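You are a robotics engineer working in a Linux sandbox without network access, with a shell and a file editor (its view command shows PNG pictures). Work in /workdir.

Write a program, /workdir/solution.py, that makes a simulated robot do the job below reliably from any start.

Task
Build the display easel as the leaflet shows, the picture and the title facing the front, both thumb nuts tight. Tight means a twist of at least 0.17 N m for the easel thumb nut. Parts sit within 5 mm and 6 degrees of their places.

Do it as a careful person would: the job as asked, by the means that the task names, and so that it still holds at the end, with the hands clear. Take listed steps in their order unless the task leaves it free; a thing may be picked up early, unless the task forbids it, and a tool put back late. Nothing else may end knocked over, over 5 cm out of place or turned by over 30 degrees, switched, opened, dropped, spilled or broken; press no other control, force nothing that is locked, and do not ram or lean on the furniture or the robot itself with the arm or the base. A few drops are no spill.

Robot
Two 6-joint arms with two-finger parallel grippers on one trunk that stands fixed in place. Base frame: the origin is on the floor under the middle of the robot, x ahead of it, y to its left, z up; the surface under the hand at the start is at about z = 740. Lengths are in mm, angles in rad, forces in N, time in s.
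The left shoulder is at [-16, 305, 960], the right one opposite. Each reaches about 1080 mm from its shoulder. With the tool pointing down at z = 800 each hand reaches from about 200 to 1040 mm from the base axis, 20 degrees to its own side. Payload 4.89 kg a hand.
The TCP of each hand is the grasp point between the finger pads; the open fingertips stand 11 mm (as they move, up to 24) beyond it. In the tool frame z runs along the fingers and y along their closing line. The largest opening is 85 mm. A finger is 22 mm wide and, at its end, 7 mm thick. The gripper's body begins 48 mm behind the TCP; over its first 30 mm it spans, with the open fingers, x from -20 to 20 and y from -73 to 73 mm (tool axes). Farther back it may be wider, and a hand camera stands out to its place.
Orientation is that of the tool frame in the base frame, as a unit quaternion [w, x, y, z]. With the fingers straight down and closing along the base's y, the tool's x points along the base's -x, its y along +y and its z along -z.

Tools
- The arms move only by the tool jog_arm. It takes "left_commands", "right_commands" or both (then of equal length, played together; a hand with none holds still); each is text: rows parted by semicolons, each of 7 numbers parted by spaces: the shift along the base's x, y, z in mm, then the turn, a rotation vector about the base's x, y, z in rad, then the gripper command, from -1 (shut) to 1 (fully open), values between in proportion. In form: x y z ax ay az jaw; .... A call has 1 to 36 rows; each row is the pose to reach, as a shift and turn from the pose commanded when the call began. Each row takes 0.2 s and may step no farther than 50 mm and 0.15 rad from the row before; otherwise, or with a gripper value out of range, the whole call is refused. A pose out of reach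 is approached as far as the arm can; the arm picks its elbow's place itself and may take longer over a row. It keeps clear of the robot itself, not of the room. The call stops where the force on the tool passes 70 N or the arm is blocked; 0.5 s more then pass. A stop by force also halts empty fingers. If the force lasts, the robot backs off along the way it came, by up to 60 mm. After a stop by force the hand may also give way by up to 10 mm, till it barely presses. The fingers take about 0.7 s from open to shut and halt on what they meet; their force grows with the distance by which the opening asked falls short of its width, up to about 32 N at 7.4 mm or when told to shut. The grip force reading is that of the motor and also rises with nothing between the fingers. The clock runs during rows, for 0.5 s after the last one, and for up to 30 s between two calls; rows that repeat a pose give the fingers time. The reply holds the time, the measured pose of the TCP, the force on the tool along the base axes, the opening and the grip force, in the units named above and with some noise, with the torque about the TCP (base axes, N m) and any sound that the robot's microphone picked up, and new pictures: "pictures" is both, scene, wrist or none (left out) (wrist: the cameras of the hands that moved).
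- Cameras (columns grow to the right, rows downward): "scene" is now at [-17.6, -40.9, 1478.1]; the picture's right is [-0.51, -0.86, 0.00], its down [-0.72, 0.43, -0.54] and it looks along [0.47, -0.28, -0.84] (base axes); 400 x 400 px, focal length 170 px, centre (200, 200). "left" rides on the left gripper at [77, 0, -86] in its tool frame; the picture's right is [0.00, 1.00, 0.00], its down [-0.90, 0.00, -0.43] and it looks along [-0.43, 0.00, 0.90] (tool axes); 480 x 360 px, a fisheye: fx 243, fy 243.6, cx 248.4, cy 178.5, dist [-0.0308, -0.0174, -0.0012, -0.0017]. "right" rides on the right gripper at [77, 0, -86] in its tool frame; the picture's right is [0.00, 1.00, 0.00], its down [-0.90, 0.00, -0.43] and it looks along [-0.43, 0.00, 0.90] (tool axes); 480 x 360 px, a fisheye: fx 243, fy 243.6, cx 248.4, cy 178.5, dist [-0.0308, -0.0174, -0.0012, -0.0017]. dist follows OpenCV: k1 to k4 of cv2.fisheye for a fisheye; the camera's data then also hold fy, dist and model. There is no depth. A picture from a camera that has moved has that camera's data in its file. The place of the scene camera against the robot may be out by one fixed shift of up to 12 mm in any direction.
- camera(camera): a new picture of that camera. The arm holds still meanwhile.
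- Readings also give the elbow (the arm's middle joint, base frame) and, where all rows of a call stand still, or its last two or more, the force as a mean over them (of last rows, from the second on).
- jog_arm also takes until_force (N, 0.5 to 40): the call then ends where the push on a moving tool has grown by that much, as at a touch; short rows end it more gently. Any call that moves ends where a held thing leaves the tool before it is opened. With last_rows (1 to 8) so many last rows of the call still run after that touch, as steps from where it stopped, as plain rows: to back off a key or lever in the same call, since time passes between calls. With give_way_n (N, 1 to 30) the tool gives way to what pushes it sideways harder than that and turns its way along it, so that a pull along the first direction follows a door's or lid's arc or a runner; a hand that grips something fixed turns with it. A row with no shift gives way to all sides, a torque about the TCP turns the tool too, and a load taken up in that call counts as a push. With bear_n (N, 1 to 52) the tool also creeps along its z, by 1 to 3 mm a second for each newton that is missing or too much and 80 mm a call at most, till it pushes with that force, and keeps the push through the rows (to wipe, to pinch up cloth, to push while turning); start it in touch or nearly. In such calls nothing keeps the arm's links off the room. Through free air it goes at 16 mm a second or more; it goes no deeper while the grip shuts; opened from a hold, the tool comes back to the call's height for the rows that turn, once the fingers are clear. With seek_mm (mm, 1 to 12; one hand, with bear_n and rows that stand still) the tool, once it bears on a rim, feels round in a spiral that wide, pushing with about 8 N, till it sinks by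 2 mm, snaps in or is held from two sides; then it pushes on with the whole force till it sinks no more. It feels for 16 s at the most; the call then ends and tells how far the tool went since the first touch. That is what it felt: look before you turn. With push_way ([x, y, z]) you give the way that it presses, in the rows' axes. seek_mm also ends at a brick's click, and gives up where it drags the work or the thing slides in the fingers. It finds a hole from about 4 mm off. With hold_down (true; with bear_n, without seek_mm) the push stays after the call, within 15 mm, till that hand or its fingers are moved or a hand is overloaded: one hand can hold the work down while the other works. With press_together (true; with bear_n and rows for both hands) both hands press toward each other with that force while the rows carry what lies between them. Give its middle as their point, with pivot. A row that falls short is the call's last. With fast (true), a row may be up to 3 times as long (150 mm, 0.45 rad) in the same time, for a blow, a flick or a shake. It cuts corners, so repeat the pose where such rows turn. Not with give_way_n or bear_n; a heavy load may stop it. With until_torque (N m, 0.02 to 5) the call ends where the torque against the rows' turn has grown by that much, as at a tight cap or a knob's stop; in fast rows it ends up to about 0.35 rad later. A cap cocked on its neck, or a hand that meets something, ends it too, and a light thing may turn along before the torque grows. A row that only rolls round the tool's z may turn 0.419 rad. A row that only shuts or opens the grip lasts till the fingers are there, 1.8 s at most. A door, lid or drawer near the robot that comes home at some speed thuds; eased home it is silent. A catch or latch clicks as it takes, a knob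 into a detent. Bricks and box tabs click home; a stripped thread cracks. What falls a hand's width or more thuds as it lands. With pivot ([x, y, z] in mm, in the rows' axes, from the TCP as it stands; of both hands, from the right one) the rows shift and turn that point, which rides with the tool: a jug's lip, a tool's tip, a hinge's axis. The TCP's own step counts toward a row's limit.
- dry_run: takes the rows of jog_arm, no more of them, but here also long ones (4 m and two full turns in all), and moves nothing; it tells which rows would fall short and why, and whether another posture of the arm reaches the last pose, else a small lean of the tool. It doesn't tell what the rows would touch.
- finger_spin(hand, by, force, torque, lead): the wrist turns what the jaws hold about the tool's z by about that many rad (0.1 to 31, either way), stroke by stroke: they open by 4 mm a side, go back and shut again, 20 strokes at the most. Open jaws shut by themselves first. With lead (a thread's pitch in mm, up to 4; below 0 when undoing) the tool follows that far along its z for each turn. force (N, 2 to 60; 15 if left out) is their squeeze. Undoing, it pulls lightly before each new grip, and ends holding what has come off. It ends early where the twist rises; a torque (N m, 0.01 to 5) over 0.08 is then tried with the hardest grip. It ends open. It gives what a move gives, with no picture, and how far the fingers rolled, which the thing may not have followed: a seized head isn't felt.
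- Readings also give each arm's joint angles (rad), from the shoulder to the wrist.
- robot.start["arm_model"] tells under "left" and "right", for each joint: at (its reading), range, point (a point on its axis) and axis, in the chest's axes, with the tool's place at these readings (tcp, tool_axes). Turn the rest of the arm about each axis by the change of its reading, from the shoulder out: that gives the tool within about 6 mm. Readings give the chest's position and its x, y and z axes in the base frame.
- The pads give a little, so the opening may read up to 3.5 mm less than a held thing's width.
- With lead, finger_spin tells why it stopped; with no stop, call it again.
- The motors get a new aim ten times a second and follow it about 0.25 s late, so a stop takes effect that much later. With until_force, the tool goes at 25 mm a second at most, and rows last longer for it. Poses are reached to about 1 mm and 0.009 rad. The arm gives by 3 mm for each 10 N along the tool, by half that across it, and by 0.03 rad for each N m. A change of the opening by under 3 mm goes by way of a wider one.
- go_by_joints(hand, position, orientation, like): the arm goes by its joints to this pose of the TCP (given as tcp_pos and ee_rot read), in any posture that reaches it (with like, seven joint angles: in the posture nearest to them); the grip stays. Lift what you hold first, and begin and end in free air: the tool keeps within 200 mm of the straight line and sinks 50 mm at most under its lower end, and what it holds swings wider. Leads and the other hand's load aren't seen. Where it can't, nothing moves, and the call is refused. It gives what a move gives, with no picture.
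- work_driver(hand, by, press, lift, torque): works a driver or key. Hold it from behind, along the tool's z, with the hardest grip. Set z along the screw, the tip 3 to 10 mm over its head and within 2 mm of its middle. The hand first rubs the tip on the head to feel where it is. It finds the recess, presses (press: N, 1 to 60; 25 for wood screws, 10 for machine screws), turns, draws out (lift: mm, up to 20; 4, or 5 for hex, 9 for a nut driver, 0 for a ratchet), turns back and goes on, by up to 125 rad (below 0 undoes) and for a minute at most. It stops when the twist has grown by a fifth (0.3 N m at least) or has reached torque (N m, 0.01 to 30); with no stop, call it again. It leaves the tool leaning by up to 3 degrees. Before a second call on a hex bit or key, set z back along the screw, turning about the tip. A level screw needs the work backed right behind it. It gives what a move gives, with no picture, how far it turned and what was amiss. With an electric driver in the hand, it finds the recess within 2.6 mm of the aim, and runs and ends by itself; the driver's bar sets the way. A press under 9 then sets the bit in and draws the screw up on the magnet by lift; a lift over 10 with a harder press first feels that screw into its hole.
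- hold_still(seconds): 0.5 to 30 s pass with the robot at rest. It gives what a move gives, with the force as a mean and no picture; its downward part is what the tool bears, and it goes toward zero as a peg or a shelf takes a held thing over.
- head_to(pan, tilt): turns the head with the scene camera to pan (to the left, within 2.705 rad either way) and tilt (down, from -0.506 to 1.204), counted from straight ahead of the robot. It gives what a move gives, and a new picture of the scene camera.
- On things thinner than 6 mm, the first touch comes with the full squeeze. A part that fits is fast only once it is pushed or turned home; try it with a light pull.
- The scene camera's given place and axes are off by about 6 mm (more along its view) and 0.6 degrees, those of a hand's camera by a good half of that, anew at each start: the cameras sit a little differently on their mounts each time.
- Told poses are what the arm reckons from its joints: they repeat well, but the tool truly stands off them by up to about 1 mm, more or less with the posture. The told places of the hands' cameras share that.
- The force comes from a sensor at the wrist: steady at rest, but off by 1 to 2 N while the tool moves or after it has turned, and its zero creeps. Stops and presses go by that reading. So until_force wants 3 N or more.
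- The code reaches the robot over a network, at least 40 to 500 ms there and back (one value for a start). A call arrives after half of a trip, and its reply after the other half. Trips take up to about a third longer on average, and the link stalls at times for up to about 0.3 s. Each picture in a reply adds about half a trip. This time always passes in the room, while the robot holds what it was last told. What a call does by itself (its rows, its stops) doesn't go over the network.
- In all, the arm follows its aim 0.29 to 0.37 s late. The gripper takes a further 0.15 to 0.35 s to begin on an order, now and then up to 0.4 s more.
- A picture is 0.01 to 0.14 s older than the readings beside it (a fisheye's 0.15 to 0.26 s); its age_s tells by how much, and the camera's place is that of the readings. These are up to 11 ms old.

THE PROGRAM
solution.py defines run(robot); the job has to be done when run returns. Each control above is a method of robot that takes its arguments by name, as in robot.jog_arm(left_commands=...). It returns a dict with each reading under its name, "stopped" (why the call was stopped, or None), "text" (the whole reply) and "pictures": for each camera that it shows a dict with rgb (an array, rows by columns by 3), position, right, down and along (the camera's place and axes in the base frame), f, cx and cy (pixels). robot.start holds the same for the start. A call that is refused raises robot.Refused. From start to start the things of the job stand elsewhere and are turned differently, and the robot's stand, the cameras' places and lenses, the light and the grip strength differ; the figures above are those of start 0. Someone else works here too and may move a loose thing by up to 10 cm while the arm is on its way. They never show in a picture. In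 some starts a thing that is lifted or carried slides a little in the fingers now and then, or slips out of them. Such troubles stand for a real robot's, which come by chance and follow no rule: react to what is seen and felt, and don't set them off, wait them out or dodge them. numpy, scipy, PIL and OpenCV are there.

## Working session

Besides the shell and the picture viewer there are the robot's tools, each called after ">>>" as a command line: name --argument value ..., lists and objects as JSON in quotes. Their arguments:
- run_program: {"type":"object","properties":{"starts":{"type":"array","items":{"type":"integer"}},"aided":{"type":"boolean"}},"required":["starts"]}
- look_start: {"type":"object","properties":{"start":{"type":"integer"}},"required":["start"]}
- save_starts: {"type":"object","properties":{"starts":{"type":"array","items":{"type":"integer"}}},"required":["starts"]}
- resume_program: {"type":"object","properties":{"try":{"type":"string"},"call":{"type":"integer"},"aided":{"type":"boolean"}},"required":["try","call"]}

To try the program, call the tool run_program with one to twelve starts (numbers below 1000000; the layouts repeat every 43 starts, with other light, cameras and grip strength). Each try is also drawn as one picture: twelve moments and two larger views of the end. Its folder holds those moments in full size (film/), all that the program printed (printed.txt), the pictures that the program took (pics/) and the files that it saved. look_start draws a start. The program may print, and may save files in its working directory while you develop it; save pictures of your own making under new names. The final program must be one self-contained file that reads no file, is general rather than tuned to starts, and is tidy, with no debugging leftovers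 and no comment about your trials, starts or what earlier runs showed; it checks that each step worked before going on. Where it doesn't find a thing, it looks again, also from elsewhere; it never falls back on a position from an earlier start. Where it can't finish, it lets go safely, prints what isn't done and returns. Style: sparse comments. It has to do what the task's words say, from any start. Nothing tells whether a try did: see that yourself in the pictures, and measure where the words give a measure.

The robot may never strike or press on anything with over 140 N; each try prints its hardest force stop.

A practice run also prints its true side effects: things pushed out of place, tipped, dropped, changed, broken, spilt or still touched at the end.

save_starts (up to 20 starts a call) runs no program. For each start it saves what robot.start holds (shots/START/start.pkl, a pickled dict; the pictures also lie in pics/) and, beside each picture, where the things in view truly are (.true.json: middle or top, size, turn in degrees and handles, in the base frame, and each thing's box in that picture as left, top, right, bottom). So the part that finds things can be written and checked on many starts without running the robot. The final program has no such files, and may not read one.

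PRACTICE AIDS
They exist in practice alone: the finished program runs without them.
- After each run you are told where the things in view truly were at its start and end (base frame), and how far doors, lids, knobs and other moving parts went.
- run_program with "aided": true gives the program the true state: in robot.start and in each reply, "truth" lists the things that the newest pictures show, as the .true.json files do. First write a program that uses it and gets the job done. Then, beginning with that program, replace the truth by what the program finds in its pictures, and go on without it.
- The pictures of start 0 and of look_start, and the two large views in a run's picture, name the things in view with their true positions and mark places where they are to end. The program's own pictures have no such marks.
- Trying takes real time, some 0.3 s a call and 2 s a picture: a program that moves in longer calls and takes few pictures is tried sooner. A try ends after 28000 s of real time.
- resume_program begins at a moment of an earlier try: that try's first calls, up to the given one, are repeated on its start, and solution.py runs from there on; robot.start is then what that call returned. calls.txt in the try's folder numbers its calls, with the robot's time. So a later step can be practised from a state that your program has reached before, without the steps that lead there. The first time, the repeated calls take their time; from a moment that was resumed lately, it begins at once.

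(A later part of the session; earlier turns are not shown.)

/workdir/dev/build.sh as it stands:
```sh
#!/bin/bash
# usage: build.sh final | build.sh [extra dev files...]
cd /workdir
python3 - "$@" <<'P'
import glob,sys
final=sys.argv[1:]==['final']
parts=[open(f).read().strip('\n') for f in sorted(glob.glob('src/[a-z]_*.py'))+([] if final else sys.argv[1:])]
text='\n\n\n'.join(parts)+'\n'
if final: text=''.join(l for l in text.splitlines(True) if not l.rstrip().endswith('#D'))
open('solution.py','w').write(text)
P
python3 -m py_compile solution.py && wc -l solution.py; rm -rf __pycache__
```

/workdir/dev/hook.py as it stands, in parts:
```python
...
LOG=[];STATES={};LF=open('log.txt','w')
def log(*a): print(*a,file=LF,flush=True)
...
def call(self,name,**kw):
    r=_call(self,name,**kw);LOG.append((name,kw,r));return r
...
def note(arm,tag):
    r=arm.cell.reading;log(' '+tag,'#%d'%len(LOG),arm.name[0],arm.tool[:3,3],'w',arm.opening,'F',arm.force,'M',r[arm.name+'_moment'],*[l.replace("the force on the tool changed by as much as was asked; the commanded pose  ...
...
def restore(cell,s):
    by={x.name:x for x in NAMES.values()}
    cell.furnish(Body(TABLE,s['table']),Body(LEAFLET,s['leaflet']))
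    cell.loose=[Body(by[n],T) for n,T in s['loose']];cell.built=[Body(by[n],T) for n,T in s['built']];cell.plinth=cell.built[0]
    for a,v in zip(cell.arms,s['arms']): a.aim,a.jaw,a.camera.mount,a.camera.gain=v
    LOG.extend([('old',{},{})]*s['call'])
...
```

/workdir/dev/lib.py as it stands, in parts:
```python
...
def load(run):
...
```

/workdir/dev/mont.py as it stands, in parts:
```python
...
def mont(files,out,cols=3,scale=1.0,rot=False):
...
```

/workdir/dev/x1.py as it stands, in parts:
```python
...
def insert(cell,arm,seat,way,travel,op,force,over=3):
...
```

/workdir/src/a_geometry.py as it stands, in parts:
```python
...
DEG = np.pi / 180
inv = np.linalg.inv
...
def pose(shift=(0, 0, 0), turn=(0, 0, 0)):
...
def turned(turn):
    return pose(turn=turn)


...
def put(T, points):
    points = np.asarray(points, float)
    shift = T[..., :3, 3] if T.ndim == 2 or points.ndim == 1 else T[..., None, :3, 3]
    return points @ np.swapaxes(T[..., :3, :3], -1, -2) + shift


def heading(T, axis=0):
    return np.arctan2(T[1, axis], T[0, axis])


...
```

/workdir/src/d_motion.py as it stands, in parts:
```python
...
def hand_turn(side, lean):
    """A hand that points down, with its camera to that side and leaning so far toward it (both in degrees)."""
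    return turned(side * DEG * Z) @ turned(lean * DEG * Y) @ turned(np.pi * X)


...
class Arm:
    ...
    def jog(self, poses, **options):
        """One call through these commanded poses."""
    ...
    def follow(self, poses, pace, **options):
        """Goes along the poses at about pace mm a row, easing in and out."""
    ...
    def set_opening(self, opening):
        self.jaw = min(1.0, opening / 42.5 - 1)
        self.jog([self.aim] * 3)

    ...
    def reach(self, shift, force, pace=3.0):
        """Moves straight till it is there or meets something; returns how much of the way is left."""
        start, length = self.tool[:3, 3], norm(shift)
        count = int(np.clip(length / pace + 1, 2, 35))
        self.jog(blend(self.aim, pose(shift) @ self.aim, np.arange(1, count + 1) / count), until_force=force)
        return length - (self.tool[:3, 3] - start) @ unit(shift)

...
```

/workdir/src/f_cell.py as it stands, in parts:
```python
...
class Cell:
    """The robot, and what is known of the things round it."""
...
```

```bash
cd /workdir && sed -n '/== 7/,$p' runs/013_start24/log.txt | cut -c1-260; ls runs/013_start24/pics | grep png | tr '\n' ' '; cat dev/mont.py
```

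```text
== 7 head rail call 116
rearrange head rail right slide [-25.  50.   0.] [0. 0. 0.]
confirm head rail [-0.4  0.5 -0.1] 0.96 284 q 0.78 true[0.5 0.8 1. ] y1 t0
 touch #119 r [ 570.  -746.2  770.8] w 70.5 F [0.  0.  0.9] M [0.01, -0.04, 0.0] stopped in row 8 (right hand): touch
 slid #120 r [ 545.7 -697.4  770.7] w 70.5 F [ 0.7 -1.6  4.7] M [-0.08, -0.04, -0.02]
true[0.2 0.2 0.8] y1 t0
confirm head rail [ 0.4 -1.1  0. ] 0.96 183 q 0.93 true[-0.3  1.2  0.8] y1 t0
 shut #127 r [ 546.6 -692.   764.8] w 24.1 F [ 0.3 -0.3  0.4] M [0.03, 0.01, -0.01]
 inhand #128 [ 0.4 -0.2  0.4] -0.0 m0.99 q0.93 s120 | [0.5 0.7] -0.1 q0.94 true[0.2 1.1 1.4] y1 t0
 inhand #129 [0.1 0.  0.1] 0.0 m0.59 q0.55 s121 | [-0.1 -0. ] 0.4 q0.56 true[-1.4 -0.3  1.3] y0 t0
 plinth [-0.4 -0.3 -0.1] -75.34 1.00 101 true[-0.3  0.3  1.7] y0 t0
 inhand #130 [ 0.1 -0.   0.1] -0.0 m0.76 q0.63 s122 | [0.1 0.7] 0.3 q0.64 true[-1.   0.5  2.2] y0 t0
 plinth [-0.1  0.  -0.2] -75.35 0.98 227 true[-0.1  0.3  1.9] y0 t0
 miss [-0.1 -0.2 -0.2]
 in -1.6 #133 r [ 628.4 -397.6  979.4] w 24.1 F [-0.1 -0.2  0.4] M [0.0, -0.01, 0.0]
 inhand #134 [-0.1 -0.   0. ] 0.0 m0.71 q0.61 s108 | [0.3 0.8] -0.4 q0.63 true[-0.7 -0.1  1.8] y0 t0
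 at -1.6 [-0.  -0.2 -1.9] true[-0.8 -0.3 -0.1] y0 t0
 DONE true[-0.8 -0.3 -0.1] y0 t0 seen [-0.2 -0.2 -2.2] [-0.  -0.7  0.1] 0.89 163
== 8 right washer call 136
confirm washer [-0.3  0.   0. ] 0.97 32 q 0.85 true[-0.6 -0.5  0.8] y0 t0
 shut #140 r [ 399.7 -526.6  764.3] w 22.0 F [0.3 0.2 0.6] M [-0.01, 0.05, 0.0]
 inhand #141 [ 0.  -0.1 -0.1] -0.1 m1.00 q0.92 s38 | [ 0.2 -0.4] -0.6 q0.93 true[-0.6 -1.   0.7] y-0 t0
 inhand #142 [ 0.  -0.1 -0.1] -0.1 m1.00 q0.84 s38 | [ 0.3 -0.2] -2.5 q0.91 true[-1.8 -0.2  0.3] y0 t0
 plinth [ 1.3  0.5 -0.1] -75.34 0.86 108 true[-1.4 -0.3  2. ] y0 t0
 stud [ 0.1 -1.   0. ] 0.66 10
 stud [ 3.  -2.2  0. ] 0.48 11
 inhand #143 [ 0.   0.  -0.1] -0.1 m1.00 q0.88 s38 | [-0.1  0.4] -2.1 q0.93 true[-1.8 -0.2  0.9] y0 t0
 plinth [0.2 0.2 0. ] -75.43 0.85 226 true[-1.6 -0.5  1.9] y0 t0
 stud [-0.2 -0.  -0. ] 0.65 26
 stud [-1.1 -1.1 -0. ] 0.64 18
 miss [-0.1  0.1  0.3]
 in -0.6 #145 r [ 650.8 -484.7  991.3] w 22.0 F [-0.5  0.2  1.1] M [-0.04, -0.09, 0.01]
 inhand #146 [0.2 0.1 0. ] -0.1 m1.00 q0.82 s14 | [ 0.6 -0.5] -1.5 q0.95 true[-1.6  0.5  0.6] y0 t0
 at -0.6 [-0.4 -0.3 -0.7] true[-2.   0.1 -0.1] y0 t0
 DONE true[-2.   0.1 -0.1] y0 t0 seen [-0.2 -0.5  0.5] [ 0.1 -0.   0. ] 1.00 21
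== 9 left washer call 148
confirm washer [ 0.8 -0.   0. ] 0.93 32 q 0.83 true[1.7 0.1 0.8] y-0 t0
 shut #155 r [ 397.9 -206.9  764.3] w 21.2 F [-0.3  0.3  1.6] M [-0.03, -0.03, -0.01]
 inhand #156 [ 0.3 -0.2 -0. ] -0.1 m1.00 q0.83 s37 | [ 1.2 -1.2] -1.5 q0.92 true[-0.5 -0.9  1. ] y61 t0
 inhand #157 [ 0.1 -0.  -0.1] -0.1 m0.92 q0.70 s38 | [ 0.3 -0.2] -2.8 q0.83 true[-1.9 -0.9  0.7] y61 t1
 plinth [ 0.4 -0.  -0.1] -75.41 0.82 107 true[-2.1 -0.4  2. ] y0 t0
 stud [-3.  -1.9  0. ] 0.65 5
 stud [-1.2  0.  -0. ] 0.75 10
 inhand #158 [ 0.  -0.  -0.1] -0.1 m0.95 q0.72 s38 | [ 0.5 -0.5] -2.8 q0.84 true[-1.7 -0.4  0.1] y61 t1
 plinth [ 0.1 -0.1 -0.1] -75.46 0.83 225 true[-2.1 -0.3  2.1] y0 t0
 stud [-3.  -1.9 -0. ] 0.73 11
 stud [ 0.5 -0.7  0. ] 0.72 25
 miss [0.3 0.  0.2]
 in 15.0 #162 r [ 606.8 -314.4 1006.9] w 20.3 F [-0.1 -0.5 -0.1] M [0.08, -0.01, 0.01] stopped in row 5 (right hand): touch
 sought -0.7 #163 r [ 607.2 -316.9  991.1] w 20.3 F [-0.1  0.   7.4] M [-0.06, -0.02, 0.05] the right tool went since the first touch: [0.1, -2.4, -0.4]
 inhand #164 [ 0.3 -0.   0.1] -0.0 m0.66 q0.65 s17 SLID [-6.  9.] -13.8 q1.00 true[-1.4 -5.2 11.4] y68 t3
 at -7.1 [ 2.7  8.5 -9.7] true[1.2 0.1 0.1] y67 t3
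 DONE true[-1.7  0.8  0.1] y67 t0 seen [-0.1  0.1  1.3] [0.4 0.  0. ] 0.84 34
== 10 right thumb nut call 166
confirm thumb nut [-0.2  0.5  0. ] 0.76 53 q 0.72 true[0.7 0.7 0.8] y-0 t0
 shut #171 r [ 402.6 -437.2  765.1] w 24.9 F [ 0.  -0.1  0.8] M [0.02, 0.01, 0.01]
 inhand #172 [-0.1 -0.2 -0.1] -0.0 m0.75 q0.71 s40 | [-5.6  6.2] -5.7 q0.77 true[-0.5 -1.2  1. ] y0 t1
 inhand #173 [ 0.1 -0.1 -0.1] -0.1 m0.73 q0.59 s41 | [-4.8  5.4] -7.0 q0.73 true[-1.2  0.1  0.6] y0 t1
 plinth [-0.5 -0.  -0. ] -75.48 0.85 106 true[-1.6 -0.3  2.1] y0 t0
 stud [2.  3.2 0. ] 0.71 10
 stud [-0.   0.9  0. ] 0.78 5
 inhand #174 [ 0.1 -0.  -0.1] -0.1 m0.73 q0.60 s41 | [-4.3  4.9] -6.1 q0.71 true[-1.2 -0.1  1.3] y0 t1
 plinth [0.1 0.1 0.1] -75.45 0.84 221 true[-1.8 -0.4  2. ] y0 t0
 stud [2.4 1.2 0. ] 0.61 23
 stud [ 2.9 -0.1  0. ] 0.75 12
 miss [-0.1 -0.  -0.1]
 in 9.2 #177 r [ 649.5 -485.  1007.8] w 24.9 F [-0.3  0.   1.2] M [0.0, -0.06, 0.01] stopped in row 5 (right hand): touch
true[-0.9 -0.3 10. ] y0 t1
 spun #179 r [ 650.  -485.  1006.8] w 0.0 F [-0.2 -0.5  2.1] M [0.09, -0.09, 0.02] heard: thud fingers rolled: 3.316 strokes: 2 stopped: the grip shut on nothing
true[ -29.3  -53.9 -203. ] y3 t180
 spun #180 r [ 651.1 -484.6 1003.9] w 12.8 F [-0.1 -0.3  5.5] M [0.21, -0.27, 0.13] fingers rolled: 15.725 strokes: 7
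true[ -29.3  -53.9 -203. ] y3 t180
 DONE true[ -29.3  -53.9 -203. ] y3 t180 seen [ 0.4  1.  -0.8] [-0. -0.  0.] 0.13 45
== 11 left thumb nut call 182
confirm thumb nut [-0.3  0.2  0. ] 0.76 53 q 0.72 true[ 1.3 -0.6  0.8] y0 t0
 shut #188 r [ 464.9 -535.9  765.1] w 23.5 F [0.1 0.1 0.2] M [-0.05, 0.02, 0.0]
 inhand #189 [-0.2 -0.2 -0.1] 0.0 m0.74 q0.70 s38 | [-6.1  6.9] -5.6 q0.77 true[-0.7 -1.   0.5] y28 t0
 inhand #190 [-0.1 -0.  -0.2] -0.1 m0.70 q0.55 s37 SLID [-4.1  4. ] -7.0 q0.76 true[-1.5 -4.6  5.8] y23 t0
 plinth [ 0.4  0.6 -0. ] -75.42 0.72 107 true[-2.1 -1.   2. ] y0 t0
 stud [-3. -3. -0.] 0.00 0
 stud [-3.4 -0.3 -0. ] 0.65 9
 inhand #191 [ 0.  -0.1  0.1] -0.0 m0.90 q0.76 s39 | [-0.6  1. ] -1.2 q0.80 true[-2.1 -4.9  6.1] y23 t8
 plinth [ 0.  -0.4 -0.1] -75.44 0.73 219 true[-2.2 -0.6  2.2] y0 t0
 stud [-3. -3. -0.] 0.00 0
 stud [-3.3  1.9 -0. ] 0.44 20
 miss [-0.2  0.5  0.2]
 in 5.0 #195 r [ 604.9 -317.3 1008. ] w 23.2 F [-0.1 -0.2  1.7] M [0.01, -0.03, 0.01] stopped in row 7 (right hand): touch
true[-1.8 -4.3 11.2] y23 t7
 spun #197 r [ 605.4 -317.5 1007.5] w 0.0 F [-0.1 -0.2  1.2] M [-0.02, 0.02, -0.02] heard: thud fingers rolled: 2.967 strokes: 2 stopped: the grip shut on nothing
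true[ 143.6  -53.4 -202.8] y3 t180
 spun #198 r [ 605.4 -317.5 1007.5] w 0.0 F [ 0.1 -0.1 -0.6] M [0.0, 0.03, -0.02] fingers rolled: 0.0 strokes: 0 stopped: the jaws are shut, and hold nothing
true[ 143.6  -53.4 -202.8] y3 t180
 DONE true[ 143.6  -53.4 -202.8] y3 t180 seen [ 0.8 -0.4 -0.1] [-0.  0. -0.] 0.15 33
== 12 title block call 200
confirm title block [-2.  -0.5 -0.1] 0.83 149 q 0.75 0.50 true[-1.9 -0.1  0.1] y-0 t0
 shut #206 r [ 469.  -416.   765.6] w 64.1 F [0.2 0.1 0.6] M [0.0, 0.07, 0.01]
 inhand #207 [-0.2 -0.1 -0.3] 0.3 m0.92 q0.77 s156 | [ 0.2 -0.9] 3.5 q0.84 true[-0.4  0.  -0.6] y-1 t0
 inhand #208 [ 0.1 -0.  -0.2] 0.3 m0.82 q0.68 s156 SLID [ 2.  -2.3] 5.8 q0.86 true[-0.9  2.2 -1.8] y-0 t1
 plinth [-0.3  0.2  0.9] -75.18 0.56 304 true[-1.9 -0.8  1.2] y0 t0
 inhand #209 [-0.2  0.   0.5] 0.3 m0.97 q0.84 s156 | [0.  0.5] 2.5 q0.90 true[-0.8  2.5 -1.2] y0 t6
 plinth [-0.6 -0.6  0.8] -75.15 0.65 628 true[-1.3 -0.3  0.4] y0 t0
 miss [-0.1 -0.3  0.5]
 in 5.5 #214 r [ 582.5 -411.1  794.8] w 64.1 F [-0.1 -0.2  1.1] M [-0.02, -0.05, 0.02] stopped in row 5 (right hand): touch
 sought 3.0 #215 r [ 579.7 -412.6  792.2] w 64.1 F [-0.1 -0.2  7.1] M [-0.01, -0.01, 0.01] the right tool went since the first touch: [-2.6, -1.7, -2.1] stopped in row 3 (right hand): it sank and bears again, or is held from two sides; the commanded pose is no
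 on 3.0 #216 r [ 579.6 -412.6  792.2] w 64.1 F [0.2 0.2 0.5] M [-0.02, -0.03, 0.0] stopped in row 3 (right hand): touch
 inhand #217 [-0.2 -0.   0.4] 0.2 m0.82 q0.68 s156 | [ 9.2 -9.8] 2.7 q0.72 true[-1.3  2.6 -1.2] y-0 t6
 at 2.7 [ 0.7 -3.2  2.6] true[-0.6 -0.7  1.4] y1 t6
 DONE true[-0.6 -0.7  0.4] y0 t0 seen [ 0.8 -0.9  1.1] [-1. -0. -0.] 0.90 117
== end call 219
129_right.png 130_right.png 137_right.png 138_right.png 143_right.png 144_right.png 146_right.png 149_right.png 151_right.png 153_right.png 158_right.png 165_right.png 166_right.png 167_right.png 172_right.png 174_right.png 175_right.png 180_right.png 181_right.png 182_right.png 186_right.png 188_right.png 189_right.png 197_right.png 198_right.png 199_right.png 206_right.png 208_right.png 209_right.png 214_right.png 215_right.png 217_right.png 221_right.png 227_right.png 229_right.png 234_right.png 235_right.png 236_right.png 242_right.png 247_right.png 248_right.png 254_right.png 255_right.png 256_right.png 265_right.png 267_right.png import sys,cv2,numpy as np
def mont(files,out,cols=3,scale=1.0,rot=False):
    ims=[cv2.imread(f) if isinstance(f,str) else f for f in files]
    if rot: ims=[i[::-1,::-1] for i in ims]
    ims=[cv2.resize(i,None,fx=scale,fy=scale,interpolation=cv2.INTER_CUBIC if scale>1 else cv2.INTER_AREA) for i in ims]
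    h=max(i.shape[0] for i in ims);w=max(i.shape[1] for i in ims)
    rows=(len(ims)+cols-1)//cols
    M=np.zeros((rows*h,cols*w,3),np.uint8)
    for k,i in enumerate(ims):
        i=i.copy()
        if isinstance(files[k],str): cv2.putText(i,'/'.join(files[k].split('/')[-3:]).replace('pics/','')[-30:],(3,12),0,.4,(0,255,255))
        M[k//cols*h:k//cols*h+i.shape[0],k%cols*w:k%cols*w+i.shape[1]]=i
    cv2.imwrite(out,M)
if __name__=='__main__':
    mont(sys.argv[5:],sys.argv[1],int(sys.argv[2]),float(sys.argv[3]),int(sys.argv[4]))
```

```bash
cd /workdir && cat > tmp/v.py <<'E'
import sys;sys.path.insert(0,'dev')
from lib import *
st,L,V=load(13)
print(list(V))
ims=[cv2.resize((255*(V[k].data['rgb'][...,::-1]/255.)**.8).astype(np.uint8)[40:300,110:390],None,fx=2,fy=2,interpolation=cv2.INTER_CUBIC) for k in (142,143,148,173,174,178)]
mont(ims,'tmp/a.png',3)
E
python3 tmp/v.py
```

```text
['right', 98, 104, 105, 109, 110, 111, 114, 116, 117, 122, 128, 129, 130, 134, 136, 137, 141, 142, 143, 146, 148, 149, 156, 157, 158, 164, 166, 167, 172, 173, 174, 178, 182, 184, 189, 190, 191, 196, 200, 201, 207, 208, 209, 217, 219]
```

View /workdir/tmp/a.png

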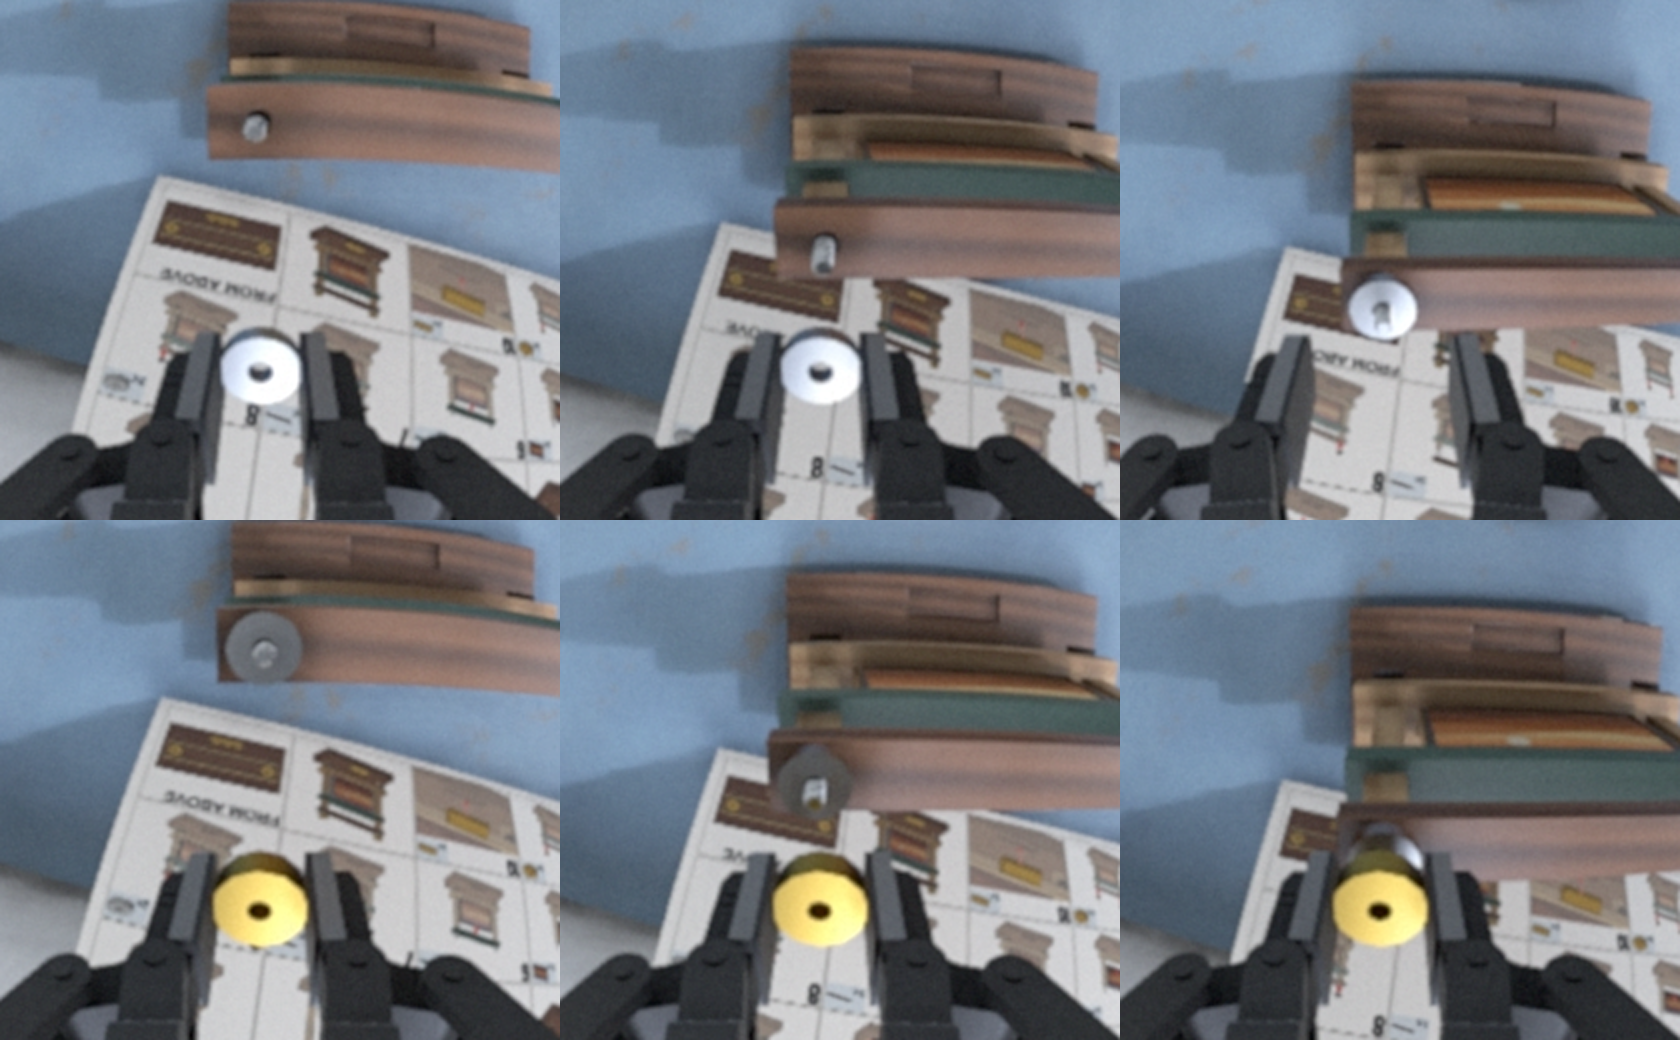

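```bash
cd /workdir && cat > tmp/v.py <<'E'
import sys;sys.path.insert(0,'dev')
from lib import *
st,L,V=load(13)
for k in (136,148,166,178,182,196,219):
    T=V[k].reply['truth'];p=[t for t in T if 'plinth' in t['name']][0]
    P=pose(np.array(p['centre'])-[0,0,15],Z*p['yaw']*DEG)
    print(k,p['centre'],p['yaw'],*['%s %s t%s;'%(t['name'].split()[-1],put(inv(P),t['centre']).round(1),t['tilt']) for t in T if t['name'].split()[-1] in('post','washer','nut','rail') and abs(put(inv(P),t['centre'])[1]-10)<10])
print([t for t in V[178].reply['truth'] if 'nut' in t['name']][0])
E
python3 tmp/v.py; sed -n 174,182p runs/013_start24/calls.txt | cut -c1-200; cat runs/013_start24/printed.txt | tail -20 | cut -c1-300
```

```text
136 [619.0, -400.0, 755.0] -75.0 post [-87.4  10.  124. ] t0; post [ 88.5   9.4 124. ] t0; rail [ -0.6   9.5 221. ] t0;
148 [619.0, -400.0, 755.0] -75.0 post [-87.4  10.  124. ] t0; post [ 88.5   9.4 124. ] t0; washer [ 88.5   9.4 230. ] t0; rail [ -0.6   9.5 221. ] t0;
166 [619.0, -400.0, 755.0] -75.0 post [-88.4  10.2 124. ] t0; washer [-87.4  10.  230. ] t0; post [ 87.7  10.7 124. ] t0; washer [ 88.5   9.4 230. ] t0; rail [ -0.6   9.5 221. ] t0;
178 [619.0, -400.0, 755.0] -75.0 post [-87.4  10.  124. ] t0; washer [-87.4  10.  230. ] t0; post [ 88.7  10.4 124. ] t0; washer [ 88.5   9.4 230. ] t0; rail [ -0.6   9.5 221. ] t0; nut [ 89.2   8.2 250. ] t1;
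182 [619.0, -400.0, 755.0] -75.0 post [-88.4  10.2 124. ] t0; washer [-87.4  10.  230. ] t0; post [ 88.5   9.4 124. ] t0; washer [ 88.5   9.4 230. ] t0; rail [ -0.6   9.5 221. ] t0;
196 [619.0, -400.0, 755.0] -75.0 post [-88.4  10.2 124. ] t0; washer [-87.4  10.  230. ] t0; post [ 88.5   9.4 124. ] t0; washer [ 88.5   9.4 230. ] t0; rail [ -0.6   9.5 221. ] t0; nut [-84.6   5.1 251. ] t7;
219 [619.0, -400.0, 755.0] -75.0 post [-87.4  10.  124. ] t0; washer [-87.4  10.  230. ] t0; post [ 88.5   9.4 124. ] t0;
{'name': 'easel thumb nut', 'centre': [650.0, -484.0, 990.0], 'size': [25.0, 25.0, 14.0], 'yaw': 105.0, 'tilt': 1, 'foot_top_z': [983.0, 997.0]}
174 460.8 s jog_arm
175 463.3 s jog_arm
176 464.6 s jog_arm
177 466.2 s jog_arm
178 467.6 s jog_arm
179 490.3 s finger_spin
180 558.1 s finger_spin
181 559.9 s jog_arm
182 562.4 s jog_arm
clamp bar: the fingers missed the clamp bar
clamp bar: the clamp bar is not as it was
```

```bash
cd /workdir && cat > dev/x4.py <<'E'
def nut(cell):
    T=cell.reading.get('truth') or []
    return [(t['centre'],t['yaw'],t['tilt']) for t in T if 'nut' in t['name'] and t['centre'][2]>900]
def run(robot):
    cell=Cell(robot);restore(cell,pickle.load(open('/workdir/runs/013_start24/log.pkl','rb'))[2][10])
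    arm=cell.arms[0];arm.aim=arm.tool;arm.jaw=-1
    def pic(tag):
        note(arm,tag);arm.jog([arm.aim]*2,pictures='wrist');log(nut(cell),cell.reading['time_s'])
    pic('start')
    arm.jog([arm.aim]*3,bear_n=8,seek_mm=3,push_way=[0,0,-1]);pic('seek')
    for k in range(3):
        arm.jog([arm.aim@turned(a*Z) for a in np.linspace(0,.8,9)],bear_n=6);pic('roll')
    arm.reach(3*Z,5,0.3);pic('pull')
    pickle.dump((robot.start,LOG,STATES),open('log.pkl','wb'))
E
dev/build.sh dev/hook.py dev/x4.py
```

```text
1589 solution.py
```

>>> resume_program --try "013_start24" --call 178 --aided true

```text
start 24: the program ran to its end; ended at 504 s after 11 calls; force stops 0; side effects: de nut0 is still touched; picture: runs/014_start24/film.png
truly, at the start (base frame, mm): weighted easel plinth middle [619.0, -400.0, 755.0], turned -75.0 degrees; easel post middle [597.0, -240.0, 748.0], turned -91.0 degrees; tusk peg middle [481.0, -343.0, 745.0], turned -84.0 degrees; thick washer middle [396.0, -206.0, 743.0], turned 156.0 degrees; easel post middle [590.0, -192.0, 748.0], turned -84.0 degrees; tusk peg middle [391.0, -359.0, 745.0], turned 173.0 degrees; thick washer middle [400.0, -526.0, 743.0], turned -128.0 degrees; wide picture ledge middle [481.0, -608.0, 748.0], turned 2.0 degrees; display picture middle [505.0, -114.0, 796.0], turned 24.0 degrees; clamp bar middle [574.0, -670.0, 748.0], turned -3.0 degrees; head rail middle [572.0, -740.0, 746.0], turned -7.0 degrees; sloped title block middle [470.0, -413.0, 750.0], turned -58.0 degrees; easel thumb nut middle [403.0, -437.0, 747.0], turned 60.0 degrees; easel thumb nut middle [465.0, -535.0, 747.0], turned 95.0 degrees; grooved picture block middle [505.0, -114.0, 749.0], turned 24.0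 degrees
truly, at the end (base frame, mm): weighted easel plinth middle [619.0, -400.0, 755.0], turned -75.0 degrees; easel post middle [606.0, -313.0, 865.0], turned -75.0 degrees; tusk peg middle [603.0, -314.0, 797.0], turned -75.0 degrees; thick washer middle [605.0, -315.0, 970.0], turned 172.0 degrees; easel post middle [650.0, -484.0, 866.0], turned -76.0 degrees; thick washer middle [648.0, -485.0, 971.0], turned -76.0 degrees; wide picture ledge middle [629.0, -399.0, 810.0], turned -75.0 degrees; display picture middle [628.0, -399.0, 862.0], turned -76.0 degrees; clamp bar middle [628.0, -399.0, 914.0], turned -75.0 degrees; head rail middle [626.0, -400.0, 962.0], turned -76.0 degrees; sloped title block middle [470.0, -413.0, 750.0], turned -58.0 degrees; easel thumb nut middle [649.0, -486.0, 987.0], turned -32.0 degrees; easel thumb nut middle [465.0, -535.0, 747.0], turned 95.0 degrees; easel leaflet middle [834.0, -339.0, 873.0], turned -90.0 degrees
```

```bash
cd /workdir && cat runs/014*/log.txt | cut -c1-400
```

```text
 start #166 r [ 649.7 -485.1 1007.6] w 24.9 F [-0.3 -0.1  1.1] M [-0.01, -0.08, 0.01]
[([650.0, -484.0, 990.0], 105.0, 1)] 469.0
 seek #168 r [ 649.9 -487.4 1007.4] w 24.9 F [-0.1 -0.3  8.1] M [0.02, 0.0, 0.01] the right tool went since the first touch: [-0.1, -2.4, -0.1]
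[([651.0, -486.0, 990.0], 105.0, 0)] 487.9
 roll #170 r [ 650.  -487.2 1007.4] w 24.9 F [ 0.4 -0.2  6.5] M [0.13, -0.06, 0.06]
[([650.0, -486.0, 990.0], 60.0, 0)] 491.9
 roll #172 r [ 649.6 -487.2 1003.7] w 24.9 F [0.1 0.  2.2] M [0.29, -0.27, 0.11]
[([649.0, -487.0, 986.0], 14.0, 1)] 495.9
 roll #174 r [ 649.5 -486.9 1003.3] w 24.9 F [ 0.  -0.2  4.9] M [0.22, -0.2, 0.14]
[([649.0, -486.0, 986.0], -32.0, 1)] 499.9
 pull #176 r [ 649.7 -486.8 1004.4] w 24.9 F [ 0.   0.3 -3.3] M [-0.03, 0.04, 0.01]
[([649.0, -486.0, 987.0], -32.0, 1)] 504.3
```

```bash
cd /workdir && tail -4 runs/014*/calls.txt; cat > dev/x4.py <<'E'
def nut(cell):
    T=cell.reading.get('truth') or []
    return [(t['name'][-6:],t['centre'],t['yaw'],t['tilt']) for t in T if ('nut' in t['name'] and t['centre'][2]>900) or 'plinth' in t['name']]
def run(robot):
    cell=Cell(robot);restore(cell,pickle.load(open('/workdir/runs/013_start24/log.pkl','rb'))[2][10])
    arm=cell.arms[0];arm.aim=arm.tool;arm.jaw=-1
    def pic(tag):
        note(arm,tag);cell.call('camera',camera='right');log(nut(cell),cell.reading['time_s'],cell.reading.get('right_joint angles'),heading(arm.tool)/DEG)
    T=arm.aim.copy();T[:2,3]=650.5,-483.8
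    arm.follow([T],2);pic('start')
    for k in range(5):
        cell.call("finger_spin", hand=arm.name, by=12, force=20, torque=0.22, lead=1.5);r=cell.reading;pic('spin')
        if r['stopped']: break
    log({k:v for k,v in r.items() if k not in('pictures','truth','text')})
    pickle.dump((robot.start,LOG,STATES),open('log.pkl','wb'))
E
dev/build.sh dev/hook.py dev/x4.py
```

```text
186 498.6 s jog_arm
187 499.9 s jog_arm
188 503.0 s jog_arm
189 504.3 s jog_arm
1590 solution.py
```

>>> resume_program --try "014_start24" --call 187 --aided true

```text
start 24: the program crashed; ended at 502 s after 2 calls; force stops 0; side effects: de nut0 is still touched; picture: runs/015_start24/film.png
truly, at the start (base frame, mm): weighted easel plinth middle [619.0, -400.0, 755.0], turned -75.0 degrees; easel post middle [597.0, -240.0, 748.0], turned -91.0 degrees; tusk peg middle [481.0, -343.0, 745.0], turned -84.0 degrees; thick washer middle [396.0, -206.0, 743.0], turned 156.0 degrees; easel post middle [590.0, -192.0, 748.0], turned -84.0 degrees; tusk peg middle [391.0, -359.0, 745.0], turned 173.0 degrees; thick washer middle [400.0, -526.0, 743.0], turned -128.0 degrees; wide picture ledge middle [481.0, -608.0, 748.0], turned 2.0 degrees; display picture middle [505.0, -114.0, 796.0], turned 24.0 degrees; clamp bar middle [574.0, -670.0, 748.0], turned -3.0 degrees; head rail middle [572.0, -740.0, 746.0], turned -7.0 degrees; sloped title block middle [470.0, -413.0, 750.0], turned -58.0 degrees; easel thumb nut middle [403.0, -437.0, 747.0], turned 60.0 degrees; easel thumb nut middle [465.0, -535.0, 747.0], turned 95.0 degrees; grooved picture block middle [505.0, -114.0, 749.0], turned 24.0 degrees
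truly, at the end (base frame, mm): weighted easel plinth middle [619.0, -400.0, 755.0], turned -75.0 degrees; easel post middle [606.0, -312.0, 864.0], turned -75.0 degrees; tusk peg middle [603.0, -313.0, 797.0], turned -75.0 degrees; thick washer middle [605.0, -313.0, 970.0], turned 172.0 degrees; easel post middle [650.0, -483.0, 865.0], turned -76.0 degrees; thick washer middle [649.0, -483.0, 970.0], turned -76.0 degrees; wide picture ledge middle [629.0, -398.0, 810.0], turned -75.0 degrees; display picture middle [628.0, -398.0, 862.0], turned -75.0 degrees; clamp bar middle [628.0, -398.0, 914.0], turned -75.0 degrees; head rail middle [627.0, -397.0, 961.0], turned -76.0 degrees; sloped title block middle [470.0, -413.0, 750.0], turned -58.0 degrees; easel thumb nut middle [649.0, -484.0, 986.0], turned -32.0 degrees; easel thumb nut middle [465.0, -535.0, 747.0], turned 95.0 degrees; easel leaflet middle [834.0, -339.0, 873.0], turned -90.0 degrees
Traceback (most recent call last):
  File "solution.py", line 1585, in run
    arm.follow([T],2);pic('start')
                      ~~~^^^^^^^^^
  File "solution.py", line 1583, in pic
    note(arm,tag);cell.call('camera',camera='right');log(nut(cell),cell.reading['time_s'],cell.reading.get('right_joint angles'),heading(arm.tool)/DEG)
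                                                                   ~~~~~~~~~~~~^^^^^^^^^^
KeyError: 'time_s'
```

```bash
cd /workdir && cat runs/015*/log.txt | cut -c1-1500
```

```text
 start #167 r [ 650.1 -484.  1003.4] w 24.9 F [ 0.1 -1.2  4.6] M [0.11, -0.25, 0.1]
```

```bash
cd /workdir && sed -i "s/note(arm,tag);cell.call('camera',camera='right');log(nut(cell),cell.reading\['time_s'\],cell.reading.get('right_joint angles'),heading(arm.tool)\/DEG)/note(arm,tag);r=cell.reading;cell.call('camera',camera='right');n=nut(cell);cell.reading=r;log(n,r['time_s'],r.get('right_joint angles'),heading(arm.tool)\/DEG)/" dev/x4.py && dev/build.sh dev/hook.py dev/x4.py
```

```text
1590 solution.py
```

>>> resume_program --try "014_start24" --call 187 --aided true

```text
start 24: the program ran to its end; ended at 679 s after 10 calls; force stops 0; side effects: none; picture: runs/016_start24/film.png
truly, at the start (base frame, mm): weighted easel plinth middle [619.0, -400.0, 755.0], turned -75.0 degrees; easel post middle [597.0, -240.0, 748.0], turned -91.0 degrees; tusk peg middle [481.0, -343.0, 745.0], turned -84.0 degrees; thick washer middle [396.0, -206.0, 743.0], turned 156.0 degrees; easel post middle [590.0, -192.0, 748.0], turned -84.0 degrees; tusk peg middle [391.0, -359.0, 745.0], turned 173.0 degrees; thick washer middle [400.0, -526.0, 743.0], turned -128.0 degrees; wide picture ledge middle [481.0, -608.0, 748.0], turned 2.0 degrees; display picture middle [505.0, -114.0, 796.0], turned 24.0 degrees; clamp bar middle [574.0, -670.0, 748.0], turned -3.0 degrees; head rail middle [572.0, -740.0, 746.0], turned -7.0 degrees; sloped title block middle [470.0, -413.0, 750.0], turned -58.0 degrees; easel thumb nut middle [403.0, -437.0, 747.0], turned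 60.0 degrees; easel thumb nut middle [465.0, -535.0, 747.0], turned 95.0 degrees; grooved picture block middle [505.0, -114.0, 749.0], turned 24.0 degrees
truly, at the end (base frame, mm): weighted easel plinth middle [619.0, -400.0, 755.0], turned -75.0 degrees; easel post middle [603.0, -313.0, 865.0], turned -75.0 degrees; tusk peg middle [601.0, -314.0, 797.0], turned -75.0 degrees; thick washer middle [600.0, -314.0, 970.0], turned 176.0 degrees; easel post middle [651.0, -483.0, 864.0], turned -75.0 degrees; thick washer middle [652.0, -483.0, 970.0], turned -73.0 degrees; wide picture ledge middle [628.0, -398.0, 810.0], turned -75.0 degrees; display picture middle [627.0, -399.0, 862.0], turned -74.0 degrees; clamp bar middle [627.0, -398.0, 914.0], turned -74.0 degrees; head rail middle [625.0, -399.0, 961.0], turned -73.0 degrees; sloped title block middle [470.0, -413.0, 750.0], turned -58.0 degrees; easel thumb nut middle [652.0, -483.0, 980.0], turned -15.0 degrees; easel thumb nut middle [465.0, -535.0, 747.0], turned 95.0 degrees; easel leaflet middle [834.0, -339.0, 873.0], turned -90.0 degrees
```

```bash
cd /workdir && cat runs/016*/log.txt | cut -c1-1500
```

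```text
 start #167 r [ 650.3 -484.1 1003.4] w 24.9 F [ 0.1 -1.2  4.6] M [0.11, -0.25, 0.1]
[('plinth', [619.0, -400.0, 755.0], -75.0, 0), ('mb nut', [649.0, -484.0, 986.0], -32.0, 1)] 501.8 [-0.337, 0.257, 0.0, 1.639, 1.89, 1.569, 1.805] 57.33039375752479
 spin #169 r [ 651.6 -484.7 1001.9] w 37.7 F [ 0.1 -0.4  4. ] M [0.21, -0.16, 0.09] fingers rolled: 12.008 strokes: 5
[('plinth', [619.0, -400.0, 755.0], -75.0, 0), ('mb nut', [651.0, -483.0, 984.0], 2.0, 0)] 554.8 [-0.337, 0.267, 0.0, 1.627, 1.878, 1.569, 1.237] 89.83603655935426
 spin #171 r [ 652.5 -485.1 1001. ] w 37.7 F [ 0.1 -0.3  3.1] M [0.17, -0.17, 0.09] fingers rolled: 12.008 strokes: 5
[('plinth', [619.0, -400.0, 755.0], -75.0, 0), ('mb nut', [651.0, -483.0, 982.0], 42.0, 0)] 609.5 [-0.337, 0.271, 0.0, 1.625, 1.878, 1.571, 0.656] 123.12285858648612
 spin #173 r [ 654.3 -484.8  999.3] w 37.1 F [-0.2 -0.1  2.1] M [0.1, -0.13, 0.05] fingers rolled: 12.008 strokes: 6
[('plinth', [619.0, -400.0, 755.0], -75.0, 0), ('mb nut', [651.0, -483.0, 980.0], 78.0, 0)] 662.8 [-0.333, 0.278, 0.0, 1.62, 1.878, 1.576, 0.084] 156.09437842347938
 spin #175 r [ 654.2 -484.6  999.4] w 37.1 F [-0.1 -0.2  5.1] M [0.23, -0.24, 0.11] fingers rolled: 1.344 strokes: 3 stopped: the twist at the wrist rose to the torque asked for
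[('plinth', [619.0, -400.0, 755.0], -75.0, 0), ('mb nut', [652.0, -483.0, 980.0], -15.0, 0)] 678.7 [-0.33, 0.276, 0.0, 1.621, 1.881, 1.58, 1.887] 52.98112174470244
{'stopped': 'the twist at the wrist rose to the torque asked for', 'time_s': 678.7, 'left_tcp_pos': [338.1, 447.6, 1268.7], 'left_ee_rot': [0.001, -0.296, 0.955, 0.001], 'left_ft_force': [-1.2, -1.8, -1.2], 'left_mean force': [-1.21, -1.76, -1.05], 'left_moment': [0.26, -0.17, -0.01], 'left_grip_width': 85.3, 'left_grasp_force': 0.1, 'left_joint angles': [-0.597, -0.501, 0.0, 1.6, 1.101, 1.573, 0.002], 'left_elbow': [-104.9, 298.9, 1333.2], 'right_tcp_pos': [654.2, -484.6, 999.4], 'right_ee_rot': [-0.002, 0.895, 0.446, -0.009], 'right_ft_force': [-0.1, -0.3, 5.0], 'right_mean force': [-0.05, -0.24, 5.07], 'right_moment': [0.23, -0.24, 0.11], 'right_grip_width': 37.1, 'right_grasp_force': 0.0, 'right_joint angles': [-0.33, 0.276, 0.0, 1.621, 1.881, 1.58, 1.887], 'right_elbow': [172.1, -451.1, 1369.0], 'chest position': [-0.1, -0.1, 960.0], 'chest axes': [[1.0, 0.0, 0.0], [0.0, 1.0, 0.0], [0.0, 0.0, 1.0]], 'head pan, tilt': [-0.59, 0.883], 'fingers rolled': 1.344, 'strokes': 3}
```

```bash
cd /workdir && tail -1 runs/016*/calls.txt
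cat > dev/x4.py <<'E'
def nut(cell):
    T=cell.reading.get('truth') or []
    return [(t['name'][-4:],t['centre'][:2],t['yaw']) for t in T if (t['centre'][2]>900 and t['name'][-4:] in('rail',' nut')) or 'plinth' in t['name'] or 'post' in t['name'] and t['centre'][1]<-400]
def run(robot):
    cell=Cell(robot);restore(cell,pickle.load(open('/workdir/runs/013_start24/log.pkl','rb'))[2][10])
    arm=cell.arms[0];arm.aim=arm.tool;arm.jaw=-0.1
    def pic(tag):
        arm.jog([arm.aim]*2,pictures='wrist');log(tag,cell.reading['right_moment'],arm.force,arm.opening,'%.1f'%(heading(arm.tool)/DEG),*nut(cell))
    T=pose((650.8,-484,999))@hand_turn(150,0)
    arm.follow([T],30);pic('start')
    arm.set_opening(0);pic('shut');m0=cell.reading['right_moment'][2]
    for k in range(16):
        arm.jog([arm.aim@turned(.02*Z)]);pic('roll')
        if cell.reading['right_moment'][2]-m0>.3: break
    arm.set_opening(37);pic('open')
    pickle.dump((robot.start,LOG,STATES),open('log.pkl','wb'))
E
dev/build.sh dev/hook.py dev/x4.py
```

```text
197 678.9 s camera
1591 solution.py
```

>>> resume_program --try "016_start24" --call 196 --aided true

```text
start 24: the program ran to its end; ended at 724 s after 34 calls; force stops 0; side effects: none; picture: runs/017_start24/film.png
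truly, at the start (base frame, mm): weighted easel plinth middle [619.0, -400.0, 755.0], turned -75.0 degrees; easel post middle [597.0, -240.0, 748.0], turned -91.0 degrees; tusk peg middle [481.0, -343.0, 745.0], turned -84.0 degrees; thick washer middle [396.0, -206.0, 743.0], turned 156.0 degrees; easel post middle [590.0, -192.0, 748.0], turned -84.0 degrees; tusk peg middle [391.0, -359.0, 745.0], turned 173.0 degrees; thick washer middle [400.0, -526.0, 743.0], turned -128.0 degrees; wide picture ledge middle [481.0, -608.0, 748.0], turned 2.0 degrees; display picture middle [505.0, -114.0, 796.0], turned 24.0 degrees; clamp bar middle [574.0, -670.0, 748.0], turned -3.0 degrees; head rail middle [572.0, -740.0, 746.0], turned -7.0 degrees; sloped title block middle [470.0, -413.0, 750.0], turned -58.0 degrees; easel thumb nut middle [403.0, -437.0, 747.0], turned 60.0 degrees; easel thumb nut middle [465.0, -535.0, 747.0], turned 95.0 degrees; grooved picture block middle [505.0, -114.0, 749.0], turned 24.0 degrees
truly, at the end (base frame, mm): weighted easel plinth middle [619.0, -400.0, 755.0], turned -75.0 degrees; easel post middle [606.0, -312.0, 864.0], turned -75.0 degrees; tusk peg middle [602.0, -313.0, 797.0], turned -75.0 degrees; thick washer middle [605.0, -312.0, 970.0], turned 174.0 degrees; easel post middle [651.0, -483.0, 864.0], turned -77.0 degrees; tusk peg middle [647.0, -484.0, 797.0], turned -75.0 degrees; thick washer middle [652.0, -483.0, 970.0], turned -75.0 degrees; wide picture ledge middle [629.0, -398.0, 810.0], turned -75.0 degrees; display picture middle [629.0, -399.0, 862.0], turned -75.0 degrees; clamp bar middle [628.0, -398.0, 914.0], turned -75.0 degrees; head rail middle [628.0, -397.0, 961.0], turned -75.0 degrees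; sloped title block middle [470.0, -413.0, 750.0], turned -58.0 degrees; easel thumb nut middle [651.0, -483.0, 980.0], turned -21.0 degrees; easel thumb nut middle [465.0, -535.0, 747.0], turned 95.0 degrees; easel leaflet middle [834.0, -339.0, 873.0], turned -90.0 degrees
```

```bash
cd /workdir && cat runs/017*/log.txt | tr -d "()'[],"| sed 's/\.0 / /g' | cut -c1-200
```

```text
start 0.07 -0.1 0.05 -0.2 -0.2  2.4 38.3 149.9 inth 619 -400 -75 post 651 -483 -75 rail 625 -399 -73  nut 652 -483 -15.0
shut 0.1 -0.12 0.04  0.  -0.2  2.7 24.1 149.9 inth 619 -400 -75 post 651 -483 -75 rail 625 -398 -73  nut 652 -483 -15.0
roll 0.08 -0.15 0.04 -0.2 -0.   2.2 24.1 148.8 inth 619 -400 -75 post 651 -483 -76 rail 627 -398 -74  nut 652 -483 -16.0
roll 0.13 -0.16 0.07 -0.3 -0.1  2.4 24.1 147.5 inth 619 -400 -75 post 651 -483 -77 rail 628 -397 -75  nut 652 -483 -17.0
roll 0.1 -0.13 0.06 -0.2 -0.1  2.8 24.1 146.6 inth 619 -400 -75 post 651 -483 -77 rail 628 -397 -75  nut 651 -483 -17.0
roll 0.16 -0.13 0.04 -0.1 -0.4  2.9 23.5 145.2 inth 619 -400 -75 post 651 -483 -75 rail 626 -398 -73  nut 652 -483 -15.0
roll 0.09 0.01 0.05  0.2 -0.2  2.4 23.5 144.3 inth 619 -400 -75 post 652 -483 -76 rail 627 -398 -74  nut 652 -483 -16.0
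roll 0.14 -0.06 0.06 -0.1  0.3  2.6 23.5 143.2 inth 619 -400 -75 post 651 -483 -77 rail 628 -398 -75  nut 651 -483 -17.0
roll 0.08 -0.16 0.17 0.  0.1 2.8 23.2 141.9 inth 619 -400 -75 post 651 -483 -78 rail 629 -398 -75  nut 651 -483 -17.0
roll 0.12 -0.13 0.19 0.1 0.1 2.9 23.2 141.1 inth 619 -400 -75 post 651 -483 -78 rail 629 -397 -76  nut 651 -483 -17.0
roll 0.12 -0.13 0.24 -0.1 -0.   2.9 23.2 139.9 inth 619 -400 -75 post 651 -483 -78 rail 629 -397 -76  nut 651 -483 -18.0
roll 0.09 -0.12 0.27 -0.2 -0.1  2.9 23.2 138.8 inth 619 -400 -75 post 651 -483 -78 rail 629 -397 -76  nut 651 -483 -18.0
roll 0.1 -0.11 0.31  0.  -0.3  3.  23.2 137.5 inth 619 -400 -75 post 651 -483 -78 rail 629 -397 -76  nut 651 -483 -19.0
roll 0.13 -0.18 0.33 0.3 1.  2.6 23.2 136.6 inth 619 -400 -75 post 651 -483 -78 rail 629 -398 -76  nut 651 -483 -20.0
roll 0.31 -0.14 0.32 0.6 0.6 3.2 23.2 135.4 inth 619 -400 -75 post 651 -483 -78 rail 629 -398 -76  nut 651 -483 -21.0
roll 0.12 -0.21 0.36 -0.1  0.1  2.8 23.2 134.5 inth 619 -400 -75 post 651 -483 -78 rail 629 -397 -76  nut 651 -483 -22.0
open 0.17 -0.09 0.06 -0.2 -0.4  3.  37.1 133.8 inth 619 -400 -75 post 651 -483 -77 rail 628 -397 -75  nut 651 -483 -21.0
```

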